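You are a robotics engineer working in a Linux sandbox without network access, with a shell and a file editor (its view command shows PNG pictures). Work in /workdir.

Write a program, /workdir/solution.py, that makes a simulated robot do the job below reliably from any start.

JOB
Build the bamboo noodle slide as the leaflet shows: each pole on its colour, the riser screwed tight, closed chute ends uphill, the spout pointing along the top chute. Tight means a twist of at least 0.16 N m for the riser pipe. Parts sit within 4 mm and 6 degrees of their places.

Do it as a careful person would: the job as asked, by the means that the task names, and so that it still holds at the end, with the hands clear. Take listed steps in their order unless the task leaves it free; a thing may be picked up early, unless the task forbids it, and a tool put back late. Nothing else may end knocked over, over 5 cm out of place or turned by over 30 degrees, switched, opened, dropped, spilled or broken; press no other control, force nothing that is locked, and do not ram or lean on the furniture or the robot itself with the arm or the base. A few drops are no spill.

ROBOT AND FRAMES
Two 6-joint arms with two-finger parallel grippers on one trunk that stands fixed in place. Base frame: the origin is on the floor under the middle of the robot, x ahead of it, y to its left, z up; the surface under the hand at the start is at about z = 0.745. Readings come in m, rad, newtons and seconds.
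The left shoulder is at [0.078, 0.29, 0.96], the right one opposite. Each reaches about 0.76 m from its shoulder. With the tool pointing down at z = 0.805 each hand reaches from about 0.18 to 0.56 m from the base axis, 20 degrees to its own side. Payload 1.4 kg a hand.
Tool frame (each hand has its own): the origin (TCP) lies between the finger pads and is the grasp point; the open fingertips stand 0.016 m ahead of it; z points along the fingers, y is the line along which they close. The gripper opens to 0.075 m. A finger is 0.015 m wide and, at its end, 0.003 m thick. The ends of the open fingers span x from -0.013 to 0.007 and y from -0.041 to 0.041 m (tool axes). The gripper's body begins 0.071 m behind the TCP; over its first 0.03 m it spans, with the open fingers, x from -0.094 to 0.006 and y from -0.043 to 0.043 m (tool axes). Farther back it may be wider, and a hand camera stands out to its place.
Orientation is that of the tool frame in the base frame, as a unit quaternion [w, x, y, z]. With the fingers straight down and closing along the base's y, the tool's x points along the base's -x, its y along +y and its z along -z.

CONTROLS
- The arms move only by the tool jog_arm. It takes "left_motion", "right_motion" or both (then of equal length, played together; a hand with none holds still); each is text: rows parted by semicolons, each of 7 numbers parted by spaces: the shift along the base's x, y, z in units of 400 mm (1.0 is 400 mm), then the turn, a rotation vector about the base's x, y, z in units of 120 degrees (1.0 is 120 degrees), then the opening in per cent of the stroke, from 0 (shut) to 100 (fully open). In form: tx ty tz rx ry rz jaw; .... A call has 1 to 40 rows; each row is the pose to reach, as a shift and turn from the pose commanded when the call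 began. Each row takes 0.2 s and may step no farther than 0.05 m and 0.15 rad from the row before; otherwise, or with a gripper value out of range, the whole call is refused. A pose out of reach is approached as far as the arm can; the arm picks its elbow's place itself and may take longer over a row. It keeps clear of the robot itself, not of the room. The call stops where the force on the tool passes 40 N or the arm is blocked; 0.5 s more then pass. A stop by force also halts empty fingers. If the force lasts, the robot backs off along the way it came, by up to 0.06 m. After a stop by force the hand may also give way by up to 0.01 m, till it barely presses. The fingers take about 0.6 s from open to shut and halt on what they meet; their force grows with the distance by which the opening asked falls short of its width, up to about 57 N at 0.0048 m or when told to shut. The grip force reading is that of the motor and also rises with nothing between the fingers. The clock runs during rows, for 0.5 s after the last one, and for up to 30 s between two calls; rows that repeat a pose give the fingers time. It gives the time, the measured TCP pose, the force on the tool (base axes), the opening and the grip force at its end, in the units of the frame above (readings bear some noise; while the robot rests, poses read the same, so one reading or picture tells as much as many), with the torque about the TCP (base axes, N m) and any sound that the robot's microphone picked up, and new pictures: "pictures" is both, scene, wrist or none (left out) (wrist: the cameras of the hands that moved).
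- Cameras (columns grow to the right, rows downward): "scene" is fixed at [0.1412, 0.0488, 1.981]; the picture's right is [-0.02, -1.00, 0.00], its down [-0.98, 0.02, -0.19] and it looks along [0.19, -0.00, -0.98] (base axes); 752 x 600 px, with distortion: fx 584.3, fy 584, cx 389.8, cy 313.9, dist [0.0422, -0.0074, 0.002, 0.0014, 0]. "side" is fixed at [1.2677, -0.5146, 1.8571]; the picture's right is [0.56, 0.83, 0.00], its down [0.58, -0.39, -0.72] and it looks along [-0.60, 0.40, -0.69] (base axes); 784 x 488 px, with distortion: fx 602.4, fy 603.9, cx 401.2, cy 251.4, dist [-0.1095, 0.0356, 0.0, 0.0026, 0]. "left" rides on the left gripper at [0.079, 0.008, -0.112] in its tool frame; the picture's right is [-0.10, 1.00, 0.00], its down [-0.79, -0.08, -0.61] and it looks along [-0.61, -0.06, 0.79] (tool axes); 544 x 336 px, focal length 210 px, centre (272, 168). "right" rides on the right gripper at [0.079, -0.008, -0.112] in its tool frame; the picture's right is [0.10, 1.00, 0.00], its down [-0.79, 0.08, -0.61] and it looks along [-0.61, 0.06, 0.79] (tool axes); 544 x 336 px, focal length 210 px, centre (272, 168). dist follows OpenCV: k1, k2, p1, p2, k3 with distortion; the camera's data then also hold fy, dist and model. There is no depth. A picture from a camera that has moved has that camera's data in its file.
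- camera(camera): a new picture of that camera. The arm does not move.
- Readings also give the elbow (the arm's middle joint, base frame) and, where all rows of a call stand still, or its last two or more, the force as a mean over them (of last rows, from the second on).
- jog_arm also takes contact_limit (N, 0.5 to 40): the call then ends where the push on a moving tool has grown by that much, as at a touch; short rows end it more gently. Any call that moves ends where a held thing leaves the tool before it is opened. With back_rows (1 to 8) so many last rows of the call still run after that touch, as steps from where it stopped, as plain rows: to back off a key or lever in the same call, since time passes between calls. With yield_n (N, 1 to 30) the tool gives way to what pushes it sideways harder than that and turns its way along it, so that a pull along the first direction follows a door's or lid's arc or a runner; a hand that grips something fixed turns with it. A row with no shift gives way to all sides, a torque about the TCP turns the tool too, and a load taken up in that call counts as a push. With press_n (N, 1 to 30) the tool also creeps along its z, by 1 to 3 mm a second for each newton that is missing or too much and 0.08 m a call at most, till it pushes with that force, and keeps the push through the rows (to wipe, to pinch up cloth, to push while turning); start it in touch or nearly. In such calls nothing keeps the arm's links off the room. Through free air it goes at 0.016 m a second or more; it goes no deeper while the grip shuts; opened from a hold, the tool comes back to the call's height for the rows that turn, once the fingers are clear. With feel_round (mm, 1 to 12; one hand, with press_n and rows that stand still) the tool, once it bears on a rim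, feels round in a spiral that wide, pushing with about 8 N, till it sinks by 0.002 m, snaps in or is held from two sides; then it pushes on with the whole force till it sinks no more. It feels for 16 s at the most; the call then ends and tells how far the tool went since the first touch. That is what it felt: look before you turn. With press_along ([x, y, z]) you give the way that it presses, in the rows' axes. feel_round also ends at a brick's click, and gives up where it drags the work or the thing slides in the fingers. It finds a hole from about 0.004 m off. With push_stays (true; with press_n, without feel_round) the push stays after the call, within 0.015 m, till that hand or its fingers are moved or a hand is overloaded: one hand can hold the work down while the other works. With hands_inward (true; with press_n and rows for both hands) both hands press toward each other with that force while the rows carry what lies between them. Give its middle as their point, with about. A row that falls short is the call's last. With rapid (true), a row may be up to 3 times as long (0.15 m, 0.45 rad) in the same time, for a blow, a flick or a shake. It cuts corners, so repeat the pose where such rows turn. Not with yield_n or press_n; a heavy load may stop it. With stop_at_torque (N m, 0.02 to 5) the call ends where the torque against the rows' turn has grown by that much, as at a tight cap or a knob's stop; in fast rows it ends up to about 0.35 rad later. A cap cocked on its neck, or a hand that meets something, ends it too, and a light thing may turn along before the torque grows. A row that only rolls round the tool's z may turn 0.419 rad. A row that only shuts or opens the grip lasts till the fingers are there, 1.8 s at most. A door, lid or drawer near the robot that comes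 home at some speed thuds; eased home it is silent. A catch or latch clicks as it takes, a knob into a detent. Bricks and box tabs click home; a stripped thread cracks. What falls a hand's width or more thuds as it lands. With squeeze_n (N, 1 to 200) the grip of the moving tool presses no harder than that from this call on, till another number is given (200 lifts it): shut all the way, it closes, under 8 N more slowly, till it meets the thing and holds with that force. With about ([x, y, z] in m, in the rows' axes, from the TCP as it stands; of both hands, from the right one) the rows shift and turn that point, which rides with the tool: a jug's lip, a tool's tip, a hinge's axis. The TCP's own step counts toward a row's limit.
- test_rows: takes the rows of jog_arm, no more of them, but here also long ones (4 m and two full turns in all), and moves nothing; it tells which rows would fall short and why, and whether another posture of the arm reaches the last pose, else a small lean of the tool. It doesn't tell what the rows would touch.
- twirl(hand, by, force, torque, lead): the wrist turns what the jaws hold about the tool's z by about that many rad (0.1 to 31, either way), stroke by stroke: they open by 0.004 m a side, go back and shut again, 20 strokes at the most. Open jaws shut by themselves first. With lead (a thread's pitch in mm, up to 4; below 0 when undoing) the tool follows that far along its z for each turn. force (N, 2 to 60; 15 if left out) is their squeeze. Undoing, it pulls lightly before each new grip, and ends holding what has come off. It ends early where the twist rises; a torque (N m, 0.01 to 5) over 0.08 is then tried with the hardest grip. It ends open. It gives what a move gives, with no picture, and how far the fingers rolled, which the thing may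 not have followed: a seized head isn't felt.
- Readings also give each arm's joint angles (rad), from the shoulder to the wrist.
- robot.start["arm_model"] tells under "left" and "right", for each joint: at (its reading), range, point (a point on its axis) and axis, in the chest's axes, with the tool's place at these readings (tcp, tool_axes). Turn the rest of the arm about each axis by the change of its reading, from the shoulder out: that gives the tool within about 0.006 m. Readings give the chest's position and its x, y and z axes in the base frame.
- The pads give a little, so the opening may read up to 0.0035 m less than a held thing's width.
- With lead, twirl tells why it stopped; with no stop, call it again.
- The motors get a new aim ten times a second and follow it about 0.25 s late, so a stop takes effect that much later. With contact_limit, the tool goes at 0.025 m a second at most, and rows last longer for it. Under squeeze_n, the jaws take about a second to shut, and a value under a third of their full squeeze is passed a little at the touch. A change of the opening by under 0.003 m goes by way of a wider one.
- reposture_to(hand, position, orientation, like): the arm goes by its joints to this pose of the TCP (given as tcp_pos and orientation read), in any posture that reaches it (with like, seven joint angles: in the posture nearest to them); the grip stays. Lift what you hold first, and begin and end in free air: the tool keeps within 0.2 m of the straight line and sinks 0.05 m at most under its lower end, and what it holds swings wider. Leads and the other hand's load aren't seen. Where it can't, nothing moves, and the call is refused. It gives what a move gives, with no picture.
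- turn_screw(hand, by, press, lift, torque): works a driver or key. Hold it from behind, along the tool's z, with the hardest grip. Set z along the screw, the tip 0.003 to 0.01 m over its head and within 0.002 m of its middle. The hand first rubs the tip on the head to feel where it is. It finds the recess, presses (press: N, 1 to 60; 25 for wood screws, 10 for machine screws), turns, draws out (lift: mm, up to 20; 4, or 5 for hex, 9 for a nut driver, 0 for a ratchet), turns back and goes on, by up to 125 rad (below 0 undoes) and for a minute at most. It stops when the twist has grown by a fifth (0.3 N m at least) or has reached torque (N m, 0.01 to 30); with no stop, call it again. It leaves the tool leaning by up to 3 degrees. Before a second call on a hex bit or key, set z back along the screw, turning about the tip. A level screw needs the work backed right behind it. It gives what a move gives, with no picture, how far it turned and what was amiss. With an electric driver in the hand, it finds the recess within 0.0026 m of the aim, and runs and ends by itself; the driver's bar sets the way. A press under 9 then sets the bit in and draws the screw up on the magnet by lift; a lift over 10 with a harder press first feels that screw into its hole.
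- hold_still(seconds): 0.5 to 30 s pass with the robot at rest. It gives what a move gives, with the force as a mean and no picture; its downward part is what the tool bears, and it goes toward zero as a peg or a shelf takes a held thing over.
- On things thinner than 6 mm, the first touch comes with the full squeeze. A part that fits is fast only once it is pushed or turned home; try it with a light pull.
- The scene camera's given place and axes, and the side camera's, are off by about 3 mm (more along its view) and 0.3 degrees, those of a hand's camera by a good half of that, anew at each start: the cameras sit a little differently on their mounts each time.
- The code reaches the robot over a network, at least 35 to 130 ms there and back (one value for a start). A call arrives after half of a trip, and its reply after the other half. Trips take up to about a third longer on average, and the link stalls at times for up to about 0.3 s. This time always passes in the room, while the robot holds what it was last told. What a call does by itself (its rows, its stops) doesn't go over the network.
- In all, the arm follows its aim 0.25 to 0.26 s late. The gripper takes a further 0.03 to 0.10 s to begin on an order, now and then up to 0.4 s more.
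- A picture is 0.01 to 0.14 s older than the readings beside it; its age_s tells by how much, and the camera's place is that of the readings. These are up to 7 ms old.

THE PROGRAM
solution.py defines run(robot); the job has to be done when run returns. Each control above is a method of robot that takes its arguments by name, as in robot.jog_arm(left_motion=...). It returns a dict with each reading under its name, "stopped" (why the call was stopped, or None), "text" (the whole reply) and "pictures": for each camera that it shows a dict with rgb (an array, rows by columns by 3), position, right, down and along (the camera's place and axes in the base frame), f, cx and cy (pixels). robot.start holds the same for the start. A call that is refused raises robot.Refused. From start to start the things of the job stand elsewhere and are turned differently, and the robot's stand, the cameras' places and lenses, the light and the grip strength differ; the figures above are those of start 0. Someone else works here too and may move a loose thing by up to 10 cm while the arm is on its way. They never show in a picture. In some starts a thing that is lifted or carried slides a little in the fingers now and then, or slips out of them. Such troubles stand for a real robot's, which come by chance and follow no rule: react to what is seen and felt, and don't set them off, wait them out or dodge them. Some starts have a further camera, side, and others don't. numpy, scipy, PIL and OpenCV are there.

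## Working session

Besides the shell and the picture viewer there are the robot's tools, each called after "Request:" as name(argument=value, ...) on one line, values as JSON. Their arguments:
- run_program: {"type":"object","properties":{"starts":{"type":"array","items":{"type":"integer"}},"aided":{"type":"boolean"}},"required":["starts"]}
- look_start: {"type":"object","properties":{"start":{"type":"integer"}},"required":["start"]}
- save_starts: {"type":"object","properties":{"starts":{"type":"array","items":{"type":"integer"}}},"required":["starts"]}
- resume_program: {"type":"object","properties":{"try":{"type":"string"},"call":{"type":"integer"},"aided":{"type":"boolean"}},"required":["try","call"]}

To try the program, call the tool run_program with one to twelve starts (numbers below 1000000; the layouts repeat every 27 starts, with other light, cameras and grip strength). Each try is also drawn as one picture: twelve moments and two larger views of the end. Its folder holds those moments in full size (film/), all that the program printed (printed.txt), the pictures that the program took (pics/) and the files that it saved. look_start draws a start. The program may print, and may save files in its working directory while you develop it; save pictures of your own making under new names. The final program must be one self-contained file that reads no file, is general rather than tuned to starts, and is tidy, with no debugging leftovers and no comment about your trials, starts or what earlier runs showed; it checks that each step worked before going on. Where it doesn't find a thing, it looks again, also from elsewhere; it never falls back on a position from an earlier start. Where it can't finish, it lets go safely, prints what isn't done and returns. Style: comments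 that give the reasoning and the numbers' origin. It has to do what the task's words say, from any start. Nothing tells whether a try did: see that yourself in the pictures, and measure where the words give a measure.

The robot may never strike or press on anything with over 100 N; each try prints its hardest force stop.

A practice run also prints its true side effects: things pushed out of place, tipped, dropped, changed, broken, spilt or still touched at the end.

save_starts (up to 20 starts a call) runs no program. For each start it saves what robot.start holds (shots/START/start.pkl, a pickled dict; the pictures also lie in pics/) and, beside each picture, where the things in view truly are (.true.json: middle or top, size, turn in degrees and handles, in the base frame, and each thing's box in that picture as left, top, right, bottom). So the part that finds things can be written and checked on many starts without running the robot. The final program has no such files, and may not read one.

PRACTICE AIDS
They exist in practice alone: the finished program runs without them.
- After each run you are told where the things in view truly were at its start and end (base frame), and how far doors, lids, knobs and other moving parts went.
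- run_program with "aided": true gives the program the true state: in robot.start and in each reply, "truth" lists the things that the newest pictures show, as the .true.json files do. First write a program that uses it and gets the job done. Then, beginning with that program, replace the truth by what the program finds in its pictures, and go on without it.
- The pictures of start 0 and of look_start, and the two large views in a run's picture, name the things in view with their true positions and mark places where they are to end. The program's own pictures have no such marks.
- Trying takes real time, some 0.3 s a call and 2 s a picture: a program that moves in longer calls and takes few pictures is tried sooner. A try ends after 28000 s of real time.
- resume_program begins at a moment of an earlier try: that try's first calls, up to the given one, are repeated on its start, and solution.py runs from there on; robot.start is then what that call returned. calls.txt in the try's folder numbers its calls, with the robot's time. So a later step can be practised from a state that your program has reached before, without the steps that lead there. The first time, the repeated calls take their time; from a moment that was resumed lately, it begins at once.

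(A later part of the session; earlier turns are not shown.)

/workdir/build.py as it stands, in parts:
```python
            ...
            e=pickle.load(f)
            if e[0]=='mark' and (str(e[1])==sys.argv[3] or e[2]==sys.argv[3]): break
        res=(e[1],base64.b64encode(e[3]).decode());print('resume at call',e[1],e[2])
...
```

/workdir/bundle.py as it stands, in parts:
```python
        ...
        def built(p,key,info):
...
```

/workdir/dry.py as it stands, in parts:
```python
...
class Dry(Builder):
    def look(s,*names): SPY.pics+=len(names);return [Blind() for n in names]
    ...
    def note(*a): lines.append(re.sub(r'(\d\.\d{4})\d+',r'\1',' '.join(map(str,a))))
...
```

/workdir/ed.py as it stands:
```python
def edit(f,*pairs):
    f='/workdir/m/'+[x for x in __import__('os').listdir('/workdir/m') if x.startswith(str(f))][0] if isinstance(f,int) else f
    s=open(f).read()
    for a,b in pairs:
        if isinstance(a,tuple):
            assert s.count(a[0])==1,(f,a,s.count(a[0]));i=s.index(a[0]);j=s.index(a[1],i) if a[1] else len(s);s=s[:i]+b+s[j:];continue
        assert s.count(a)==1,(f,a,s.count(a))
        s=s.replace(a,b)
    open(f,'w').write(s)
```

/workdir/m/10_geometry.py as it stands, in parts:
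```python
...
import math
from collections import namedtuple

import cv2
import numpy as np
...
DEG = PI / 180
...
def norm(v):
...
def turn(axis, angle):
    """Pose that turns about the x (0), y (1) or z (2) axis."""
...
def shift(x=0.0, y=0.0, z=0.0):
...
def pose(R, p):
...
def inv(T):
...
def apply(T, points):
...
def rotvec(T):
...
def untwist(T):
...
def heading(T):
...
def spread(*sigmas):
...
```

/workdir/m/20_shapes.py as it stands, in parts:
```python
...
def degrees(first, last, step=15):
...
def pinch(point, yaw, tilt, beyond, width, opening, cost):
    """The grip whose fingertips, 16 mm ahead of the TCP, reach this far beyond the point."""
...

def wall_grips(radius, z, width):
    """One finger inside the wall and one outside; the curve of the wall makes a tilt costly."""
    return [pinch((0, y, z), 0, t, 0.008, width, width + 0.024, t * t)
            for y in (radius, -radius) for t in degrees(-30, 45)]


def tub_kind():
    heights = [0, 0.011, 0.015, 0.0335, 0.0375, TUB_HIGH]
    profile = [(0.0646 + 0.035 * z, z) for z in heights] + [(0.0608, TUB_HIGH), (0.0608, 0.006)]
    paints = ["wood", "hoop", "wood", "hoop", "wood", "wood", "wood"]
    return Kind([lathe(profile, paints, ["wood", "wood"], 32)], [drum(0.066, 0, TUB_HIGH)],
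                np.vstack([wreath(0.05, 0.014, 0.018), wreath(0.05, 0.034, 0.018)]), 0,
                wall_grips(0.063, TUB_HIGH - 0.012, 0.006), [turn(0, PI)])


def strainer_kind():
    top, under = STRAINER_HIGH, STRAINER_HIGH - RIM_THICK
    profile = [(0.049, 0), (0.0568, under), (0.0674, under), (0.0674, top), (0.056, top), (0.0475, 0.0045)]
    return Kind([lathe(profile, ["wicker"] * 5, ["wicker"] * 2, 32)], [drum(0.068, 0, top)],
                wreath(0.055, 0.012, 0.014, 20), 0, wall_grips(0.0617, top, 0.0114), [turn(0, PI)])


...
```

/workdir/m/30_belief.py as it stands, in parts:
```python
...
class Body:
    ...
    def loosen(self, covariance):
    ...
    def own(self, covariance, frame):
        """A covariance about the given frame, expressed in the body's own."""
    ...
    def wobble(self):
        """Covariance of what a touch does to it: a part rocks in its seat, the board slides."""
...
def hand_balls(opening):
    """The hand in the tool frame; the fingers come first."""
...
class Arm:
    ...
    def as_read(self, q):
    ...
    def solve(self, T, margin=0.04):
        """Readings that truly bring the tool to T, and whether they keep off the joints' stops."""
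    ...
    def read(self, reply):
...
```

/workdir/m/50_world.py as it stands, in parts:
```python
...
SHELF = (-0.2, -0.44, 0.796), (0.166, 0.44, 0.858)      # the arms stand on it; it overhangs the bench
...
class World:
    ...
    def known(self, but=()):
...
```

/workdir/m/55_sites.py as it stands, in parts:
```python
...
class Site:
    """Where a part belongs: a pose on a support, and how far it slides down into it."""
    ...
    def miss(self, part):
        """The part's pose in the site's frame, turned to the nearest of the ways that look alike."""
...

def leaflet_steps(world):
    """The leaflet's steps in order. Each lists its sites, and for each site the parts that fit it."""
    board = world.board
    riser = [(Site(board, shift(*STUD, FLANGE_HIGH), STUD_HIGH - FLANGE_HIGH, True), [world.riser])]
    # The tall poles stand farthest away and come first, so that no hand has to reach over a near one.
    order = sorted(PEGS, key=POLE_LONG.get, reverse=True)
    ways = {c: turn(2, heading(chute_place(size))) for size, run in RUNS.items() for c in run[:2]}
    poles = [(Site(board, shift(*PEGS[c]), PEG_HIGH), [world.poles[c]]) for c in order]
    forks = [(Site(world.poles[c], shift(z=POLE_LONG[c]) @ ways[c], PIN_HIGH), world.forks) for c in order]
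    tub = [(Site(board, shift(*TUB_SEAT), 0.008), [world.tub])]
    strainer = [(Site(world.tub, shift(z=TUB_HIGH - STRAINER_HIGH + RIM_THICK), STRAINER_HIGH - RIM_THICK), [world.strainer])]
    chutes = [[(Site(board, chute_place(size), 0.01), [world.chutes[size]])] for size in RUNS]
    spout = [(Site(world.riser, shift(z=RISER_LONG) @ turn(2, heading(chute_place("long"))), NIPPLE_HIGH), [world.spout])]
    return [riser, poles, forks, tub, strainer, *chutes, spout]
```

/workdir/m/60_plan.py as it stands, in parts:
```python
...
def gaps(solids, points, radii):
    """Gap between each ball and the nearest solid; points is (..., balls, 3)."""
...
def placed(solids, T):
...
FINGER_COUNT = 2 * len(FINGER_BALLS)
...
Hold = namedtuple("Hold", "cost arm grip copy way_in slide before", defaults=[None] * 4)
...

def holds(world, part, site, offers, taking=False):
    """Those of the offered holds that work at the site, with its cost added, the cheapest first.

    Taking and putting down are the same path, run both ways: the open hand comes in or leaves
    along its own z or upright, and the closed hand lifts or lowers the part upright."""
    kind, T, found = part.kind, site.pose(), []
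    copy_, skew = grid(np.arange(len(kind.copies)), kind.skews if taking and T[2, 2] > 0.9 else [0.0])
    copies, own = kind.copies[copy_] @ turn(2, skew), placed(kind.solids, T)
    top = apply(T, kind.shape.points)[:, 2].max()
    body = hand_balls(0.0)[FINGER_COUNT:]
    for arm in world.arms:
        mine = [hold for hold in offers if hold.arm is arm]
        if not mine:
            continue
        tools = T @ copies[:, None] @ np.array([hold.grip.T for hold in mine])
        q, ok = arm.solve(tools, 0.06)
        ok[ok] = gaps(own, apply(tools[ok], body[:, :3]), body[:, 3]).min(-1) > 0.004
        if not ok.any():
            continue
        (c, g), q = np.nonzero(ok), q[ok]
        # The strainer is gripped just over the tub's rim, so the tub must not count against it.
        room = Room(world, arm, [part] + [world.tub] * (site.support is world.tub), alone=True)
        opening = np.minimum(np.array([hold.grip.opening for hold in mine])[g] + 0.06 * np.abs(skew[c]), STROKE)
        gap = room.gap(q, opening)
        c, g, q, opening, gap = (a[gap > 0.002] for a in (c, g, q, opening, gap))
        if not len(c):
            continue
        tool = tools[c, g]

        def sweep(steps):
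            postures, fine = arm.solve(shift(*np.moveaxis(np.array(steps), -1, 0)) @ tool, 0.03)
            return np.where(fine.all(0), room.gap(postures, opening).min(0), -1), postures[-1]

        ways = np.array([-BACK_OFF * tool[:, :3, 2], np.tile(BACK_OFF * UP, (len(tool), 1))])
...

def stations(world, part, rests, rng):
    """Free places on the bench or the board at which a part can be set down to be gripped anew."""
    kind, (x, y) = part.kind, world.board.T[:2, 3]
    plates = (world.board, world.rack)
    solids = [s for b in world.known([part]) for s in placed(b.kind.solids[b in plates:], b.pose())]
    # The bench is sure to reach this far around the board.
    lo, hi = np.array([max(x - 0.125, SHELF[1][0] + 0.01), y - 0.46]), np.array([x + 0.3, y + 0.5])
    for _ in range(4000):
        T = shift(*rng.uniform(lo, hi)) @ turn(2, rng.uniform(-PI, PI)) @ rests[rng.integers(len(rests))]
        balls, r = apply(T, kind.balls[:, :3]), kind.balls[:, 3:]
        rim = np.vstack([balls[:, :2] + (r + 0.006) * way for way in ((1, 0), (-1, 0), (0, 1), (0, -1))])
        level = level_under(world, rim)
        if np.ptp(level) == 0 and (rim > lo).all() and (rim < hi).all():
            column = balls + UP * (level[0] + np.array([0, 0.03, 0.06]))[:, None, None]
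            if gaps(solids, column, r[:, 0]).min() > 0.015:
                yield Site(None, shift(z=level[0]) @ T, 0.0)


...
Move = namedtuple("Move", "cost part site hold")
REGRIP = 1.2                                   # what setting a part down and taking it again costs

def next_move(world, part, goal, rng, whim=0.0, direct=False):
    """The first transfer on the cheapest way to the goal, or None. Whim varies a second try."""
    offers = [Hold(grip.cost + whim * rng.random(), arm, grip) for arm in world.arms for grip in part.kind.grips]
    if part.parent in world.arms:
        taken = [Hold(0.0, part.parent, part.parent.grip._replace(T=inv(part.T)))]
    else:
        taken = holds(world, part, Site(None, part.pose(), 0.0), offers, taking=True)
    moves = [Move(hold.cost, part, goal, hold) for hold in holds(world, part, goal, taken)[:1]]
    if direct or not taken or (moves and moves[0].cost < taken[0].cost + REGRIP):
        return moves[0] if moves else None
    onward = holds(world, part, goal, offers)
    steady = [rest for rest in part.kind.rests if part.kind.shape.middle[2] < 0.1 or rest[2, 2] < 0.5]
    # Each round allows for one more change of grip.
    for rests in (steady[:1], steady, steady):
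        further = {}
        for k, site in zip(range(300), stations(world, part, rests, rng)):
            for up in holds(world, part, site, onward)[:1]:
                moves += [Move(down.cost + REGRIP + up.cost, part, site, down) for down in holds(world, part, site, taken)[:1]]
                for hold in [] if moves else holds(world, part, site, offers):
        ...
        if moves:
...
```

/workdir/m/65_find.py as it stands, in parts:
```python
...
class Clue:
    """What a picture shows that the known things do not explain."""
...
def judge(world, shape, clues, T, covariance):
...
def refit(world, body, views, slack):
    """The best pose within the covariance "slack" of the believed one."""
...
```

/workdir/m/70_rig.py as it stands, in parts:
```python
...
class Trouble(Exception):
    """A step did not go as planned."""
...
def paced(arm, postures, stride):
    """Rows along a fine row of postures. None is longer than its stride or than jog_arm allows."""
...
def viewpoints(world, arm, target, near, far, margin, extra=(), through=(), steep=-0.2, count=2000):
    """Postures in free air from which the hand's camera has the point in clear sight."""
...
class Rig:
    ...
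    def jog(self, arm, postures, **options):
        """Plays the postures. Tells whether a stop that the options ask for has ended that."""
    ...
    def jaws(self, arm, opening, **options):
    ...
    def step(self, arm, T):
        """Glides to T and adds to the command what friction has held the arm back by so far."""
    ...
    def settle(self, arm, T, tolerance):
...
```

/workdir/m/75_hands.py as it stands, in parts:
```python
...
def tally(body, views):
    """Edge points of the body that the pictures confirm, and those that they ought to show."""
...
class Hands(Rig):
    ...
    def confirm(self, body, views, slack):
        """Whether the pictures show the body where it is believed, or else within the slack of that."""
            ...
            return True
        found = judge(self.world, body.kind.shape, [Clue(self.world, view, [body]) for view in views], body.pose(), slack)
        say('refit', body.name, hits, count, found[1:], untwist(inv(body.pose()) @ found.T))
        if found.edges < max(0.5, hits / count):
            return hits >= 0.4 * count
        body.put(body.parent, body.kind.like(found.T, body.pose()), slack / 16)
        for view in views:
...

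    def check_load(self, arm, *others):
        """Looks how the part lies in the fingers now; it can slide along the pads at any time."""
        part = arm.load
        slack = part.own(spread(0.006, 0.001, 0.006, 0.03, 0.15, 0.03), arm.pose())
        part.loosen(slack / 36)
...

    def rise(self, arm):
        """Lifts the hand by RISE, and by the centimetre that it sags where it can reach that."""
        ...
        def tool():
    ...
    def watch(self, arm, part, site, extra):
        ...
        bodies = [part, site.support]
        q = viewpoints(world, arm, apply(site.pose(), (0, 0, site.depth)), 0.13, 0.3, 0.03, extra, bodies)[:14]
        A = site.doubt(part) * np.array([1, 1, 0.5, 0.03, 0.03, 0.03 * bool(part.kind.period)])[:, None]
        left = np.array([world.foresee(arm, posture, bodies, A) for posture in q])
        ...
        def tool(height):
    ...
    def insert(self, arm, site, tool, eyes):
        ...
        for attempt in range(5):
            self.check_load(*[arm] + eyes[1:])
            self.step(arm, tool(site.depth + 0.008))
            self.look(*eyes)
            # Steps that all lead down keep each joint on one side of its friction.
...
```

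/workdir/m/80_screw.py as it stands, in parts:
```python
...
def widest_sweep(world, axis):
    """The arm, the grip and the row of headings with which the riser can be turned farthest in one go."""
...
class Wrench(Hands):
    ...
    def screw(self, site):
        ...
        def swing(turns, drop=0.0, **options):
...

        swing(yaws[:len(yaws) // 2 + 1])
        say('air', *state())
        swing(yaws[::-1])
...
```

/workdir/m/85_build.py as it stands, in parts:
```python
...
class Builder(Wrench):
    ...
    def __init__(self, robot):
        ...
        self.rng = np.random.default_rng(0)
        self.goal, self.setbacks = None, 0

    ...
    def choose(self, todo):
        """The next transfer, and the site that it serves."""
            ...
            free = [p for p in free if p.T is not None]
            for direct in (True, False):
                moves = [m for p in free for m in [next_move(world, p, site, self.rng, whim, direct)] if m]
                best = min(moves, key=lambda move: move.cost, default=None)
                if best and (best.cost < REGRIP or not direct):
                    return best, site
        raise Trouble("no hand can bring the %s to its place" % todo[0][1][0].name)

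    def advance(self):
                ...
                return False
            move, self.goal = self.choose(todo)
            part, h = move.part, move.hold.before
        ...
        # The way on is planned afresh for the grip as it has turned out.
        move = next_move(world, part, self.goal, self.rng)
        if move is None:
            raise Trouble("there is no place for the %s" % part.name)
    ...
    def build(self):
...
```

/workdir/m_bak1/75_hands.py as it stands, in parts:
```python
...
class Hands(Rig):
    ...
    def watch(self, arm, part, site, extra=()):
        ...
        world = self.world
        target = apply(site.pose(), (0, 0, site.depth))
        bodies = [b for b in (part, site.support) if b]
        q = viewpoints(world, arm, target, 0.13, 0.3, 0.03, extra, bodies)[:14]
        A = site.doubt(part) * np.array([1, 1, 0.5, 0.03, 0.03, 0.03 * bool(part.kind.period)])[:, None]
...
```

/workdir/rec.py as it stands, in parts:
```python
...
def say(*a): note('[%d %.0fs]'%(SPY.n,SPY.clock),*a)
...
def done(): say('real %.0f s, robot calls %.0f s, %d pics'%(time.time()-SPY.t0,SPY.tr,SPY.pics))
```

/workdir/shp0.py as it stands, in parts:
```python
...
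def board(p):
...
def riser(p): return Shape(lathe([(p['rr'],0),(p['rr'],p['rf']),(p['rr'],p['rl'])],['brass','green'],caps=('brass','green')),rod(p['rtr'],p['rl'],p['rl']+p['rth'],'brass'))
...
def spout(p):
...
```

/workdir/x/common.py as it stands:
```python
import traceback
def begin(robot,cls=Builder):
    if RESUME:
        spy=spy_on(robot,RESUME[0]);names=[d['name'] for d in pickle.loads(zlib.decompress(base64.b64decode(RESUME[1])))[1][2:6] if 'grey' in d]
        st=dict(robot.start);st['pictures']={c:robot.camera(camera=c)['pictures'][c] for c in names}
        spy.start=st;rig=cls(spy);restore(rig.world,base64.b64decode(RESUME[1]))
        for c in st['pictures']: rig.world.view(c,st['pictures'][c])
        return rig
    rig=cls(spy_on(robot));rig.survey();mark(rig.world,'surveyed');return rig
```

```bash
cd /workdir; cat > t.py <<'E'
exec(open('ed.py').read())
edit(20,(("def wall_grips(","def tub_kind"),'''def wall_grips(radius, z, width, slope):
    """One finger inside the wall and one outside, along its slope; its curve makes a tilt costly."""
    grips = [(side, pinch((0, 0, 0), 0, t, 0.008, width, width + 0.024, t * t)) for side in (1, -1) for t in degrees(-30, 45)]
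    return [grip._replace(T=shift(0, side * radius, z) @ turn(0, -side * slope) @ grip.T) for side, grip in grips]


'''),("TUB_HIGH - 0.012, 0.006)","TUB_HIGH - 0.012, 0.006, 0)"),("wall_grips(0.0617, top, 0.0114)","wall_grips(0.0617, top, 0.0114, 12 * DEG)"))
edit(60,("""    body = hand_balls(0.0)[FINGER_COUNT:]
    for arm""","""    body = hand_balls(0.0)[FINGER_COUNT:]
    # A grip that is yet to be made needs some room for the way that it turns out.
    spare = part.parent not in world.arms
    for arm"""),
("""        q, ok = arm.solve(tools, 0.06)
        ok[ok] = gaps(own, apply(tools[ok], body[:, :3]), body[:, 3]).min(-1) > 0.004
""","""        q, ok = arm.solve(tools, 0.02 + 0.05 * spare)
        if spare:
            ok[ok] = gaps(own, apply(tools[ok], body[:, :3]), body[:, 3]).min(-1) > 0.008
"""),
("""        gap = room.gap(q, opening)
        c, g, q""","""        allowance = 0.002 * (not spare)
        gap = room.gap(q, opening) + allowance
        c, g, q"""),
("""            postures, fine = arm.solve(shift(*np.moveaxis(np.array(steps), -1, 0)) @ tool, 0.03)
            return np.where(fine.all(0), room.gap(postures, opening).min(0), -1), postures[-1]
""","""            postures, fine = arm.solve(shift(*np.moveaxis(np.array(steps), -1, 0)) @ tool, 0.015 + 0.035 * spare)
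            return np.where(fine.all(0), room.gap(postures, opening).min(0) + allowance, -1), postures[-1]
"""),
("""def holds(world, part, site, offers, taking=False):""","""def holds(world, part, site, offers, taking=False, held=False):"""),
("    spare = part.parent not in world.arms\n","    spare = not held\n"),
(("def stations(","    for _ in range(4000)"),'''def stations(world, part, rests, rng, shunned=()):
    """Free places on the bench or the board at which a part can be set down to be gripped anew."""
    kind, (x, y) = part.kind, world.board.T[:2, 3]
    plates = (world.board, world.rack)
    solids = [s for b in world.known([part]) for s in placed(b.kind.solids[b in plates:], b.pose())] + list(shunned)
    # The bench is sure to reach this far around the board.
    lo, hi = np.array([max(x - 0.125, SHELF[1][0] + 0.01), y - 0.46]), np.array([x + 0.3, y + 0.5])
'''),
(("def next_move(",None),'''def all_offers(world, part, rng, whim=0.0):
    return [Hold(grip.cost + whim * rng.random(), arm, grip) for arm in world.arms for grip in part.kind.grips]


def next_move(world, part, goal, rng, whim=0.0, direct=True, regrip=True):
    """The first transfer on the cheapest way to the goal, or None. Whim varies a second try."""
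    offers, held = all_offers(world, part, rng, whim), part.parent in world.arms
    if held:
        taken = [Hold(0.0, part.parent, part.parent.grip._replace(T=inv(part.T)))]
    else:
        taken = holds(world, part, Site(None, part.pose(), 0.0), offers, taking=True)

    def moves_to(site, then=0.0):
        return [Move(hold.cost + then, part, site, hold) for hold in holds(world, part, site, taken, held=held)[:1]]

    moves = moves_to(goal) if direct else []
    if not regrip or not taken or (moves and moves[0].cost < taken[0].cost + REGRIP + held):
        return moves[0] if moves else None
    onward = holds(world, part, goal, offers)
    steady = [rest for rest in part.kind.rests if part.kind.shape.middle[2] < 0.1 or rest[2, 2] < 0.5]
    # Each round allows for one more change of grip.
    for rests in (steady[:1], steady, steady):
        further = {}
        for k, site in zip(range(300), stations(world, part, rests, rng)):
            for up in holds(world, part, site, onward)[:1]:
                moves += moves_to(site, REGRIP + up.cost)
                for hold in [] if moves else holds(world, part, site, offers):
                    cost = min(hold.cost + REGRIP + up.cost, further.get(id(hold.before), Hold(np.inf, None, None)).cost)
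                    further[id(hold.before)] = hold.before._replace(cost=cost)
            if moves and min(move.cost for move in moves) < taken[0].cost + REGRIP + 0.8 + k / 40:
                break
        if moves:
            break
        onward = onward + list(further.values())
    if held and not moves:
        moves = [move for _, site in zip(range(300), stations(world, part, steady, rng)) for move in moves_to(site)]
    return min(moves, key=lambda move: move.cost, default=None)
'''))
edit(75,("""        found = judge(self.world, body.kind.shape, [Clue(self.world, view, [body]) for view in views], body.pose(), slack)
""","""        found = refit(self.world, body, views, slack)
"""),
("if found.edges < max(0.5, hits / count):","if found.edges < max(0.55, hits / count + 0.1):"),
("slack / 16)","slack / 50)"),
(("        slack = part.own(spread(0.006, 0.001","    def rise("),'''        slack = part.own(spread(0.009, 0.001, 0.009, 0.06, 0.15, 0.03), arm.pose())
        part.loosen(slack / 64)
        views = self.look(arm.name, *others)
        say('load', part.name, untwist(part.T @ arm.grip.T), tally(part, views), arm.width)
        return tally(part, views)[1] < 60 or self.confirm(part, views, slack)

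'''),
("""        q = viewpoints(world, arm, apply(site.pose(), (0, 0, site.depth)), 0.13, 0.3, 0.03, extra, bodies)[:14]
""","""        target = apply(site.pose(), (0, 0, site.depth))
        q = np.vstack([viewpoints(world, arm, target, near, far, 0.03, extra, bodies) for near, far in ((0.13, 0.3), (0.3, 0.5))])[:14]
"""),
("""            self.check_load(*[arm] + eyes[1:])
            self.step(arm, tool(site.depth + 0.008))
""","""            if not self.check_load(arm, *eyes[1:]):
                raise Trouble("it cannot be seen how the %s lies in the hand" % part.name)
            self.step(arm, tool(site.depth + 0.008))
"""),("self.check_load(*[arm] + eyes[1:])","self.check_load(arm, *eyes[1:])"))
edit(80,("        swing(yaws[:len(yaws) // 2 + 1])\n        say('air'","        swing(yaws[len(yaws) // 2:])\n        say('air'"))
edit(10,("from collections import namedtuple\n","from collections import namedtuple\nfrom contextlib import contextmanager\n"))
edit(55,(("def leaflet_steps","    board = world.board"),'''@contextmanager
def as_built(steps):
    """Lets the parts of these steps seem to be in their sites for a while."""
    pairs = [(site, parts[k % len(parts)]) for step in steps for k, (site, parts) in enumerate(step)]
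    now = [(part.parent, part.T) for _, part in pairs]
    for site, part in pairs:
        part.parent, part.T = site.support, site.local
    yield
    for (_, part), (part.parent, part.T) in zip(pairs, now):
        pass


def leaflet_steps(world):
    """The leaflet's steps in order. Each lists its sites, and for each site the parts that fit it."""
'''),("""    for (_, part), (part.parent, part.T) in zip(pairs, now):
        pass
""","""    for (_, part), (parent, T) in zip(pairs, now):
        part.parent, part.T = parent, T
"""))
edit(85,("""            for direct in (True, False):
                moves = [m for p in free for m in [next_move(world, p, site, self.rng, whim, direct)] if m]
                best = min(moves, key=lambda move: move.cost, default=None)
                if best and (best.cost < REGRIP or not direct):
                    return best, site
        raise Trouble("no hand can bring the %s to its place" % todo[0][1][0].name)
""","""            for regrip in (False, True):
                moves = [m for p in free for m in [next_move(world, p, site, self.rng, whim, regrip=regrip)] if m]
                best = min(moves, key=lambda move: move.cost, default=None)
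                if best and (best.cost < REGRIP or regrip):
                    return best, site
        raise Trouble("no hand can bring the %s to its place" % todo[0][1][0].name)

    def prepare(self):
        \"\"\"A move of the spout to where it can be taken from at the end, and that place; or None.

        The finished slide stands between the arms, so a part has to change sides before it is built.\"\"\"
        world, (site, (spout,)) = self.world, self.steps[-1][0]
        if spout.T is None or self.preparing == 0:
            return None
        self.preparing -= 1
        busy = [s._replace(pad=0.02) for b in world.known([spout]) for s in placed(b.kind.solids, b.pose())]
        spots = [spot for _, spot in zip(range(400), stations(world, spout, spout.kind.rests[:1], self.rng, busy))]
        with as_built(self.steps[:-1]):
            final = holds(world, spout, site, all_offers(world, spout, self.rng))
            here = holds(world, spout, Site(None, spout.pose(), 0.0), final)
            ups = [] if here and here[0].cost < final[0].cost + 1 else [
                (up.cost, spot) for spot in spots for up in holds(world, spout, spot, final)[:1]]
        ups.sort(key=lambda up: up[0])
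        ways = [(2 * cost + move.cost, move, spot) for k, (cost, spot) in enumerate(ups)
                for move in [next_move(world, spout, spot, self.rng, regrip=k < 2)] if move]
        if not ways:
            self.preparing = 0
            return None
        return min(ways, key=lambda way: way[0])[1:]
"""),
("self.goal, self.setbacks = None, 0","self.goal, self.setbacks, self.preparing = None, 0, 3"),
("move, self.goal = self.choose(todo)","move, self.goal = self.prepare() or self.choose(todo)"),
("""        move = next_move(world, part, self.goal, self.rng)
""","""        move = next_move(world, part, self.goal, self.rng, direct=self.setbacks != 2)
"""))
E
python3 t.py; export OMP_NUM_THREADS=1; (python3 dry.py $(seq 0 2 26) > v/f0.txt 2>&1 &);  timeout 560 python3 dry.py $(seq 1 2 26) > v/f1.txt 2>&1; sleep 15; cat v/f0.txt v/f1.txt | cut -c1-250
```

```text
0 23s cpu, 385 calls 1035 s sim 300 pics, 20 transfers left: [] []
2 24s cpu, 401 calls 1067 s sim 307 pics, 21 transfers left: [] []
4 25s cpu, 398 calls 1046 s sim 307 pics, 21 transfers left: [] []
6 29s cpu, 414 calls 1095 s sim 314 pics, 22 transfers left: [] []
8 27s cpu, 385 calls 1034 s sim 300 pics, 20 transfers left: [] []
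10 32s cpu, 386 calls 1040 s sim 300 pics, 20 transfers left: [] []
12 31s cpu, 398 calls 1070 s sim 307 pics, 21 transfers left: [] []
14 23s cpu, 374 calls 1028 s sim 293 pics, 19 transfers left: [] []
16 28s cpu, 388 calls 1044 s sim 300 pics, 20 transfers left: [] []
18 25s cpu, 374 calls 1003 s sim 293 pics, 19 transfers left: [] []
20 28s cpu, 385 calls 1022 s sim 300 pics, 20 transfers left: [] []
22 25s cpu, 398 calls 1044 s sim 307 pics, 21 transfers left: [] []
24 28s cpu, 387 calls 1035 s sim 300 pics, 20 transfers left: [] []
1 24s cpu, 401 calls 1051 s sim 307 pics, 21 transfers left: [] []
3 25s cpu, 385 calls 1039 s sim 300 pics, 20 transfers left: [] []
5 25s cpu, 387 calls 1018 s sim 300 pics, 20 transfers left: [] []
7 31s cpu, 398 calls 1055 s sim 307 pics, 21 transfers left: [] []
9 29s cpu, 387 calls 1052 s sim 300 pics, 20 transfers left: [] []
11 30s cpu, 385 calls 1031 s sim 300 pics, 20 transfers left: [] []
13 28s cpu, 388 calls 1052 s sim 300 pics, 20 transfers left: [] []
15 24s cpu, 385 calls 1012 s sim 300 pics, 20 transfers left: [] []
17 27s cpu, 398 calls 1067 s sim 307 pics, 21 transfers left: [] []
19 26s cpu, 424 calls 1089 s sim 321 pics, 23 transfers left: [] []
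21 22s cpu, 353 calls 930 s sim 283 pics, 18 transfers left: ['spout'] ['[353 930s] TROUBLE no hand can bring the spout to its place', '[353 930s] TROUBLE no hand can bring the spout to its place', '[353 930s] TROUBLE no hand can bring the spout to i
23 23s cpu, 372 calls 1005 s sim 293 pics, 19 transfers left: [] []
25 31s cpu, 411 calls 1098 s sim 314 pics, 22 transfers left: [] []
```

```bash
cd /workdir; cat > x/e4.py <<'E'
STROKES=14
def run(robot):
    rig=begin(robot);w=rig.world
    try:
        del rig.steps[1:];rig.preparing=0
        rig.build()
    except Exception: note(traceback.format_exc())
    finally: done()
E
python3 build.py x/e4.py; grep -E "PLAN|then" v/dry21.txt | tail -8; tail -1 v/f0.txt
```

```text
[277 747s] PLAN medium chute left direct 0.33 [ 0.0032 -0.      0.0233] [-0.2588  0.     -0.9659] 0.052
[283 759s] then direct 0.01
[298 800s] PLAN short chute left direct 1.95 [-0.0093 -0.0236  0.0217] [-0.5     0.2962 -0.8138] 0.0065
[304 814s] then direct 0.34
[319 854s] PLAN long chute left [0.5628 0.2792 0.745 ] 3.50 [-0.013 -0.     0.024] [-0.  0. -1.] 0.052
[325 865s] then [0.5206 0.2946 0.745 ] 3.59
[332 881s] PLAN long chute left direct 1.74 [-0.0207 -0.0236  0.0217] [ 0.5     0.2962 -0.8138] 0.0065
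[338 893s] then direct 0.16
24 28s cpu, 387 calls 1035 s sim 300 pics, 20 transfers left: [] []
```

Request:
run_program(starts=[0,8])

```text
start 0: the program ran to its end; ended at 472 s after 199 calls; force stops 0; side effects: none; picture: runs/015_start0/film.png
truly, at the start (base frame, m): slide board middle [0.337, 0.154, 0.803], turned -89.0 degrees; medium chute middle [0.321, 0.507, 0.757], turned -180.0 degrees; short chute middle [0.284, 0.43, 0.757], turned 180.0 degrees; long chute middle [0.385, 0.608, 0.757], turned -167.0 degrees; red banded pole middle [0.471, -0.193, 0.808], turned -92.0 degrees; chute fork middle [0.517, 0.091, 0.765], turned -1.0 degrees; blue banded pole middle [0.473, -0.133, 0.836], turned -92.0 degrees; chute fork middle [0.544, -0.011, 0.765], turned -179.0 degrees; white banded pole middle [0.47, -0.253, 0.831], turned -92.0 degrees; chute fork middle [0.46, -0.321, 0.765], turned 99.0 degrees; yellow banded pole middle [0.533, -0.135, 0.87], turned -92.0 degrees; chute fork middle [0.659, -0.133, 0.765], turned 151.0 degrees; black banded pole middle [0.53, -0.254, 0.859], turned -92.0 degrees; chute fork middle [0.379, -0.279, 0.765], turned 1.0 degrees; bamboo spout middle [0.258, -0.317, 0.762], turned -11.0 degrees; wooden tub middle [0.271, -0.165, 0.769], turned -93.0 degrees
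truly, at the end (base frame, m): slide board middle [0.337, 0.154, 0.803], turned -89.0 degrees; medium chute middle [0.321, 0.507, 0.757], turned -180.0 degrees; short chute middle [0.284, 0.43, 0.757], turned 180.0 degrees; long chute middle [0.385, 0.608, 0.757], turned -167.0 degrees; red banded pole middle [0.471, -0.193, 0.808], turned -92.0 degrees; chute fork middle [0.517, 0.091, 0.765], turned -1.0 degrees; blue banded pole middle [0.473, -0.133, 0.836], turned -92.0 degrees; chute fork middle [0.544, -0.011, 0.765], turned -179.0 degrees; white banded pole middle [0.47, -0.253, 0.831], turned -92.0 degrees; chute fork middle [0.46, -0.321, 0.765], turned 99.0 degrees; yellow banded pole middle [0.533, -0.135, 0.87], turned -92.0 degrees; chute fork middle [0.659, -0.133, 0.765], turned 151.0 degrees; black banded pole middle [0.53, -0.254, 0.859], turned -92.0 degrees; chute fork middle [0.379, -0.279, 0.765], turned 1.0 degrees; bamboo spout middle [0.258, -0.317, 0.762], turned -11.0 degrees; wooden tub middle [0.271, -0.165, 0.769], turned -93.0 degrees

start 8: the program ran to its end; ended at 490 s after 205 calls; force stops 0; side effects: none; picture: runs/015_start8/film.png
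truly, at the start (base frame, m): slide board middle [0.338, -0.012, 0.803], turned -90.0 degrees; medium chute middle [0.363, 0.359, 0.757], turned -179.0 degrees; short chute middle [0.293, 0.268, 0.757], turned -172.0 degrees; long chute middle [0.335, 0.484, 0.757], turned -169.0 degrees; red banded pole middle [0.506, -0.329, 0.808], turned -89.0 degrees; chute fork middle [0.525, -0.475, 0.765], turned 41.0 degrees; blue banded pole middle [0.505, -0.269, 0.836], turned -89.0 degrees; chute fork middle [0.547, -0.066, 0.765], turned -36.0 degrees; white banded pole middle [0.506, -0.389, 0.831], turned -89.0 degrees; chute fork middle [0.679, -0.279, 0.765], turned 103.0 degrees; yellow banded pole middle [0.565, -0.268, 0.87], turned -89.0 degrees; chute fork middle [0.388, -0.277, 0.765], turned -88.0 degrees; black banded pole middle [0.566, -0.388, 0.859], turned -89.0 degrees; chute fork middle [0.356, -0.485, 0.765], turned -80.0 degrees; bamboo spout middle [0.43, -0.391, 0.762], turned -60.0 degrees; wooden tub middle [0.258, -0.319, 0.769], turned -93.0 degrees
truly, at the end (base frame, m): slide board middle [0.338, -0.011, 0.803], turned -91.0 degrees; medium chute middle [0.363, 0.359, 0.757], turned -179.0 degrees; short chute middle [0.293, 0.268, 0.757], turned -172.0 degrees; long chute middle [0.335, 0.484, 0.757], turned -169.0 degrees; red banded pole middle [0.506, -0.329, 0.808], turned -89.0 degrees; chute fork middle [0.525, -0.475, 0.765], turned 41.0 degrees; blue banded pole middle [0.505, -0.269, 0.836], turned -89.0 degrees; chute fork middle [0.547, -0.066, 0.765], turned -36.0 degrees; white banded pole middle [0.506, -0.389, 0.831], turned -89.0 degrees; chute fork middle [0.679, -0.279, 0.765], turned 103.0 degrees; yellow banded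 pole middle [0.565, -0.268, 0.87], turned -89.0 degrees; chute fork middle [0.388, -0.277, 0.765], turned -88.0 degrees; black banded pole middle [0.566, -0.388, 0.859], turned -89.0 degrees; chute fork middle [0.356, -0.485, 0.765], turned -80.0 degrees; bamboo spout middle [0.43, -0.391, 0.762], turned -60.0 degrees; wooden tub middle [0.258, -0.319, 0.769], turned -93.0 degrees
```

```bash
cd /workdir; for s in 0 8; do sed -n '/ first/,$p' runs/015_start$s/log.txt | grep -v stroke | sed 's/board.*//' | cut -c1-150; done; grep stroke runs/015_start0/log.txt | head -3
```

```text
[57 106s]  first [ 2.8549 -0.4331  6.1347] [-2.2 -1.   1.9]
[62 112s] RESULT riser site [ 0.3703 -0.359   6.9563] [-0.202  -0.141  -0.0002] [184.4127 240.    ] True
[62 112s] sweep left 0.1737 59.9999 [ 80. -70.]
[68 131s] air lag [ -3.1   0.6 -11. ] [ 0.037  0.018 -0.003] F [-1.8 -1.7  0. ] M [-0.02 -0.02  0.06]
[74 148s] air lag [0.1 2.  1.1] [-0.003 -0.002 -0.008] F [-0.8 -1.9 -0.4] M [-0.06  0.01  0.  ]
[77 157s] watch 14 [0.0006] 0.0006
[81 176s]    end lag [-0.2  0.4 -1.6] [-0.001  0.004 -0.014] F [-2.1 -2.8 -0.6] M [-0.08  0.08  0.06]
[86 185s]    riser [ 0.1274 -0.7011  6.2452] [-0.0906  0.0515] 
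[89 197s]    end lag [-0.6  1.4 -2.8] [ 0.001  0.005 -0.013] F [-1.4 -0.2 -0.8] M [-0.11  0.06  0.04]
[94 206s]    riser [ 0.0186 -0.8459  5.5972] [-0.1135 -0.0891] 
[97 217s]    end lag [-0.8  1.3 -2. ] [ 0.004  0.006 -0.01 ] F [-2.5 -2.8  1.3] M [-0.07 -0.02  0.05]
[102 226s]    riser [-0.0425 -1.0721  4.8641] [-0.2038 -0.2847] 
[105 237s]    end lag [-0.7  1.3 -2.4] [ 0.002  0.005 -0.015] F [-1.8 -1.6  0.4] M [-0.1  -0.04  0.04]
[110 246s]    riser [-0.1389 -1.21    4.2121] [-0.2272 -0.2935] 
[113 258s]    end lag [-0.8  1.2 -2.1] [ 0.003  0.006 -0.01 ] F [-1.7 -1.9  1.3] M [-0.09 -0.05  0.03]
[118 267s]    riser [-0.1506 -1.3376  3.4141] [-0.2149 -0.2797] 
[121 277s]    end lag [-0.6  1.1 -2.2] [ 0.004  0.001 -0.011] F [-2.2 -0.9  0. ] M [-0.1  -0.05  0.04]
[126 286s]    riser [-0.1215 -1.3692  2.4603] [-0.2018 -0.2832] 
[129 298s]    end lag [-0.6  2.  -2.8] [ 0.007  0.006 -0.012] F [-2.  -2.9 -0.6] M [-0.14  0.05  0.07]
[134 307s]    riser [-0.2136 -1.4331  1.5682] [-0.19   -0.2598] 
[137 318s]    end lag [-1.   2.1 -2. ] [ 0.012  0.004 -0.012] F [-1.5 -2.8  0.2] M [-0.04 -0.09  0.16]
[142 328s]    riser [-0.237  -1.52    1.3056] [-0.2377 -0.2211] 
[145 338s]    end lag [-0.7  2.4 -1.7] [ 0.012  0.006 -0.013] F [-1.1 -2.2  0. ] M [-0.13  0.11  0.13]
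[150 348s]    riser [-0.3234 -1.5377  0.9154] [-0.2057 -0.188 ] 
[154 360s]    end lag [-0.7  1.5 -2.8] [ 0.014  0.006 -0.017] F [3.1 0.4 0.2] M [-0.07  0.09  0.16]
[159 369s]    riser [-0.3101 -1.5453  0.7653] [-0.2074 -0.2066] 
[163 381s]    end lag [-1.4  3.3 -1.4] [ 0.014  0.01  -0.012] F [-0.8 -2.6 -1. ] M [-0.15  0.05  0.14]
[168 390s]    riser [-0.3025 -1.6015  0.9322] [-0.1995 -0.2216] 
[171 401s]    end lag [-1.2  2.8 -1.8] [ 0.019  0.006 -0.01 ] F [-0.2 -1.4 -0.3] M [-0.09  0.05  0.11]
[176 410s]    riser [-0.2838 -1.5911  0.928 ] [-0.1602 -0.2141] 
[179 421s]    end lag [-1.2  2.9 -2.3] [ 0.018  0.003 -0.014] F [-0.5 -3.1 -0.2] M [-0.11  0.13  0.1 ]
[184 430s]    riser [-0.3398 -1.6045  1.014 ] [-0.1785 -0.2043] 
[188 442s]    end lag [-1.4  3.1 -2.2] [ 0.007 -0.006 -0.014] F [-1.3 -2.5 -0.1] M [-0.07  0.04  0.07]
[193 452s]    riser [-0.2713 -1.5611  1.0767] [-0.1544 -0.1879] 
[199 472s] inspect []
[199 472s] MARK cycle
[199 472s] real 309 s, robot calls 292 s, 62 pics
[56 103s]  first [1.8486 3.2795 7.3779] [2.  4.3 0.5]
[61 108s] RESULT riser site [-1.5284  1.5246  7.9032] [-0.2018  0.1986  0.0003] [131.8433 198.    ] True
[61 108s] sweep left 0.1737 59.9999 [ 55. -95.]
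[66 133s] air lag [ 0.4  0.4 -1.6] [ 0.003 -0.003 -0.001] F [-3.2 -2.  -0.7] M [-0.02 -0.02  0.04]
[72 151s] air lag [ 0.2  1.1 -0.3] [ 0.004  0.001 -0.002] F [-1.7 -1.7 -0.9] M [-0.01 -0.01  0.01]
[75 160s] watch 14 [0.0005] 0.0005
[82 181s]    end lag [ 1.3 -0.6 -2.5] [ 0.005  0.004 -0.003] F [-7.2 -2.1 -1.5] M [-0.05  0.    0.04]
[87 190s]    riser [-0.7938  0.9356  5.8379] [-0.1007 -0.0464] 
[91 203s]    end lag [ 1.4  0.2 -3. ] [ 0.003 -0.    -0.003] F [-5.5 -1.4 -1. ] M [-0.02 -0.12  0.04]
[96 212s]    riser [-0.4247  0.7313  4.7436] [-0.226   0.0044] 
[100 224s]    end lag [ 0.8  0.7 -1.3] [-0.003  0.001 -0.005] F [-8.1 -2.8 -0.5] M [ 0.01 -0.1   0.07]
[105 234s]    riser [-0.2469  0.5704  3.8337] [-0.231   0.0414] 
[108 245s]    end lag [ 0.9  0.6 -2. ] [-0.004  0.005 -0.007] F [-2.3 -0.1 -0.4] M [-0.01  0.05 -0.02]
[113 255s]    riser [-0.146   0.5034  3.0441] [-0.2402  0.0826] 
[116 267s]    end lag [ 1.2  0.9 -1.6] [-0.003  0.005 -0.006] F [-3.2 -1.5  0. ] M [-0.04  0.07 -0.01]
[121 276s]    riser [-0.1514  0.4024  2.2069] [-0.3036  0.1106] 
[124 287s]    end lag [ 1.1  1.4 -1.6] [-0.002  0.002 -0.008] F [-8.  -0.5 -0.3] M [-0.04 -0.2   0.  ]
[129 297s]    riser [-0.0757  0.1875  1.4181] [-0.3573  0.1139] 
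[132 308s]    end lag [ 1.3  2.1 -1.5] [-0.001  0.004 -0.007] F [-3.6 -1.1  0.6] M [-0.03 -0.1   0.01]
[137 318s]    riser [-0.1367  0.0693  0.8051] [-0.2919  0.0737] 
[140 329s]    end lag [ 1.3  4.2 -1.2] [ 0.006 -0.006 -0.005] F [-4.1 -1.6 -0.1] M [ 0.01 -0.03  0.1 ]
[145 339s]    riser [-0.1547  0.0513  0.4067] [-0.3319  0.179 ] 
[151 353s]    end lag [ 1.5  1.  -3.8] [ 0.008 -0.001 -0.001] F [-3.7 -1.4  0. ] M [-0.02 -0.09  0.03]
[156 362s]    riser [-0.1708  0.1097  0.192 ] [-0.2585  0.1875] 
[160 374s]    end lag [ 1.9  5.4 -1.9] [ 0.018 -0.006 -0.001] F [-2.4 -1.7 -0.1] M [-0.09  0.05  0.08]
[165 384s]    riser [-0.2029  0.1012 -0.0257] [-0.2848  0.2255] 
[168 395s]    end lag [ 1.7  2.9 -1.7] [ 0.011 -0.009 -0.004] F [-3.8 -1.8  0.4] M [-0.08  0.01  0.08]
[173 404s]    riser [-0.2146  0.0694 -0.048 ] [-0.3021  0.2608] 
[176 416s]    end lag [ 1.8  4.9 -2.1] [ 0.016 -0.008 -0.002] F [-3.2 -2.3 -0.4] M [-0.09  0.    0.02]
[181 425s]    riser [-0.2226  0.0884 -0.0211] [-0.3225  0.2949] 
[184 436s]    end lag [ 1.9  6.6 -2.3] [ 0.02  -0.012 -0.003] F [-4.8 -4.4  0.3] M [-0.02 -0.07  0.13]
[189 446s]    riser [-0.1881 -0.0084  0.0188] [-0.3339  0.3726] 
[194 459s]    end lag [ 1.9  1.1 -2.6] [ 0.004  0.005 -0.003] F [-2.3 -0.6 -0.6] M [ 0.01 -0.04  0.04]
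[199 469s]    riser [-0.1668  0.1848 -0.0742] [-0.2525  0.2333] 
[205 489s] inspect []
[205 489s] MARK cycle
[205 489s] real 320 s, robot calls 303 s, 62 pics
[79 168s] stroke 0 0.0315 11.6 lag [0.3 0.7 1.1] [-0.    -0.    -0.005] F [0.1 0.1 0.3] M [-0.04 -0.01  0.03]
[87 188s] stroke 1 0.0315 11.6 lag [0.1 0.4 0.8] [ 0.003  0.002 -0.007] F [-1.6  1.2 -0. ] M [ 0.04 -0.08  0.02]
[95 208s] stroke 2 0.0317 6.3 lag [0.1 0.2 0.9] [ 0.003  0.001 -0.006] F [-1.6  1.3 -0.3] M [0.01 0.08 0.01]
```

```bash
cd /workdir; cat > t.py <<'E'
exec(open('ed.py').read())
edit('/workdir/build.py',("""            if e[0]=='mark' and""","""            if e[0]=='look' and str(e[1])==sys.argv[3]: e=('mark',e[1],'look',e[4]);break
            if e[0]=='mark' and"""))
E
python3 t.py; cat > x/e5.py <<'E'
def run(robot):
    rig=begin(robot);w=rig.world;site=rig.steps[0][0][0];riser=w.riser
    try:
        arm,grip,yaws=widest_sweep(w,site.pose())
        def tool(y): return site.pose()@turn(2,y)@grip.T
        def swing(t,**o): return rig.jog(arm,paced(arm,arm.solve(tool(t))[0],.05),**o)
        swing(yaws[:7]);Y=yaws[6:23]
        for sq in (0,0,10,20,30,40,200,0,200,15):
            rig.settle(arm,tool(Y[0]),.0015)
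            if sq: rig.jaws(arm,0,squeeze_n=sq)
            o=['%.2f'%arm.moment[2]];F=[]
            for k in range(0,16,2):
                swing(Y[k:k+3]);o.append('%.2f'%arm.moment[2]);F.append('%.0f'%norm(arm.force))
            d=arm.as_read(arm.aimed),arm.as_read(arm.q)
            say(sq,rig.reply['left_grip_force'],'%.4f'%arm.width,'Mz',*o,'F',*F,'lag',rotvec(d[0]@inv(d[1])).round(3))
            rig.jaws(arm,.05);swing(Y[::-1])
            riser.loosen(spread(0.0003, 0.0003, 0.001, 0.005, 0.005, 0));w.board.loosen(w.board.wobble())
            rig.look('left','right');say('   ',site.miss(riser)[:3,3]*1e3,w.board.T[:2,3],heading(w.board.T))
    except Exception: note(traceback.format_exc())
    finally: done()
E
python3 build.py x/e5.py 015_start0 193
```

```text
resume at call 193 look
```

Request:
resume_program(try="015_start0", call=193)

```text
start 0: the program ran to its end; ended at 628 s after 141 calls; force stops 0; side effects: none; picture: runs/016_start0/film.png
truly, at the start (base frame, m): slide board middle [0.337, 0.154, 0.803], turned -89.0 degrees; medium chute middle [0.321, 0.507, 0.757], turned -180.0 degrees; short chute middle [0.284, 0.43, 0.757], turned 180.0 degrees; long chute middle [0.385, 0.608, 0.757], turned -167.0 degrees; red banded pole middle [0.471, -0.193, 0.808], turned -92.0 degrees; chute fork middle [0.517, 0.091, 0.765], turned -1.0 degrees; blue banded pole middle [0.473, -0.133, 0.836], turned -92.0 degrees; chute fork middle [0.544, -0.011, 0.765], turned -179.0 degrees; white banded pole middle [0.47, -0.253, 0.831], turned -92.0 degrees; chute fork middle [0.46, -0.321, 0.765], turned 99.0 degrees; yellow banded pole middle [0.533, -0.135, 0.87], turned -92.0 degrees; chute fork middle [0.659,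 -0.133, 0.765], turned 151.0 degrees; black banded pole middle [0.53, -0.254, 0.859], turned -92.0 degrees; chute fork middle [0.379, -0.279, 0.765], turned 1.0 degrees; bamboo spout middle [0.258, -0.317, 0.762], turned -11.0 degrees; wooden tub middle [0.271, -0.165, 0.769], turned -93.0 degrees
truly, at the end (base frame, m): slide board middle [0.335, 0.174, 0.803], turned -95.0 degrees; medium chute middle [0.321, 0.507, 0.757], turned -180.0 degrees; short chute middle [0.284, 0.43, 0.757], turned 180.0 degrees; long chute middle [0.385, 0.608, 0.757], turned -167.0 degrees; red banded pole middle [0.471, -0.193, 0.808], turned -92.0 degrees; chute fork middle [0.517, 0.091, 0.765], turned -1.0 degrees; blue banded pole middle [0.473, -0.133, 0.836], turned -92.0 degrees; chute fork middle [0.544, -0.011, 0.765], turned -179.0 degrees; white banded pole middle [0.47, -0.253, 0.831], turned -92.0 degrees; chute fork middle [0.46, -0.321, 0.765], turned 99.0 degrees; yellow banded pole middle [0.533, -0.135, 0.87], turned -92.0 degrees; chute fork middle [0.659, -0.133, 0.765], turned 151.0 degrees; black banded pole middle [0.53, -0.254, 0.859], turned -92.0 degrees; chute fork middle [0.379, -0.279, 0.765], turned 1.0 degrees; bamboo spout middle [0.258, -0.317, 0.762], turned -11.0 degrees; wooden tub middle [0.271, -0.165, 0.769], turned -93.0 degrees
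```

```bash
cd /workdir; cat runs/016*/log.txt | cut -c1-200
```

```text
[203 466s] 0 0.0 0.0497 Mz 0.04 -0.01 0.07 0.09 0.06 0.06 0.02 0.02 0.10 F 1 3 3 3 2 1 3 5 lag [ 0.006 -0.002 -0.002]
[207 470s]     [-0.1855 -1.0167  0.9141] [0.3304 0.1514] 0.0250
[216 481s] 0 0.0 0.0497 Mz -0.01 0.02 0.00 0.01 -0.02 0.06 0.04 0.03 0.05 F 3 3 2 2 2 2 2 2 lag [ 0.003  0.009 -0.007]
[220 485s]     [-0.1159 -0.8334  0.8223] [0.3304 0.1513] 0.0251
[229 498s] 10 6.3 0.0308 Mz -0.04 0.01 0.11 0.23 0.10 0.09 0.19 0.09 0.05 F 2 2 2 5 1 3 3 2 lag [ 0.002  0.009 -0.015]
[233 503s]     [-0.0555 -0.7618  0.8034] [0.3305 0.1513] 0.0251
[243 516s] 20 16.9 0.0306 Mz -0.06 0.11 0.18 0.32 0.23 0.14 0.35 0.25 0.12 F 3 3 5 4 5 3 6 2 lag [ 0.001  0.007 -0.025]
[247 521s]     [ 0.0113 -0.7639  0.4624] [0.3303 0.1513] 0.0255
[256 534s] 30 25.6 0.0306 Mz 0.05 0.13 0.26 0.52 0.22 0.24 0.50 0.21 0.24 F 4 5 5 4 4 3 2 3 lag [ 0.003  0.015 -0.023]
[260 538s]     [ 0.0041 -0.7733  0.4985] [0.3299 0.1516] 0.0281
[269 552s] 40 32.7 0.0306 Mz -0.08 0.29 0.25 0.64 0.26 0.24 0.55 0.13 0.34 F 3 4 7 4 4 4 2 4 lag [ 0.002  0.008 -0.024]
[273 556s]     [-0.0851 -0.7416  0.4673] [0.3289 0.1522] 0.0333
[282 567s] 200 57.1 0.0297 Mz -0.12 0.44 0.50 1.06 0.43 0.61 0.90 0.67 0.60 F 7 6 8 3 5 7 5 5 lag [-0.009  0.016 -0.043]
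[286 572s]     [-0.0462 -0.733   0.4518] [0.3289 0.1522] 0.0333
[297 585s] 0 1.8 0.0499 Mz 0.03 0.03 0.04 0.09 0.05 0.11 0.08 0.10 0.08 F 3 1 3 1 3 7 6 6 lag [ 0.011 -0.026 -0.003]
[301 589s]     [-0.0125 -0.7275  0.4401] [0.3289 0.1522] 0.0333
[310 601s] 200 49.6 0.0276 Mz 0.13 0.34 0.16 0.78 0.48 0.16 0.20 0.02 0.25 F 3 4 6 6 6 6 6 5 lag [-0.024 -0.034 -0.061]
[314 606s]     [ 0.5922 -1.2636  4.6477] [0.3304 0.1517] 0.0275
[326 622s] 15 43.7 0.0000 Mz -0.09 0.01 0.05 0.04 0.05 0.05 0.03 0.04 0.04 F 2 5 3 3 1 2 2 3 lag [0.004 0.011 0.001]
[330 628s]     [ 1.0071 -1.3718  5.2994] [0.3314 0.1512] 0.0244
[330 628s] real 146 s, robot calls 141 s, 20 pics
```

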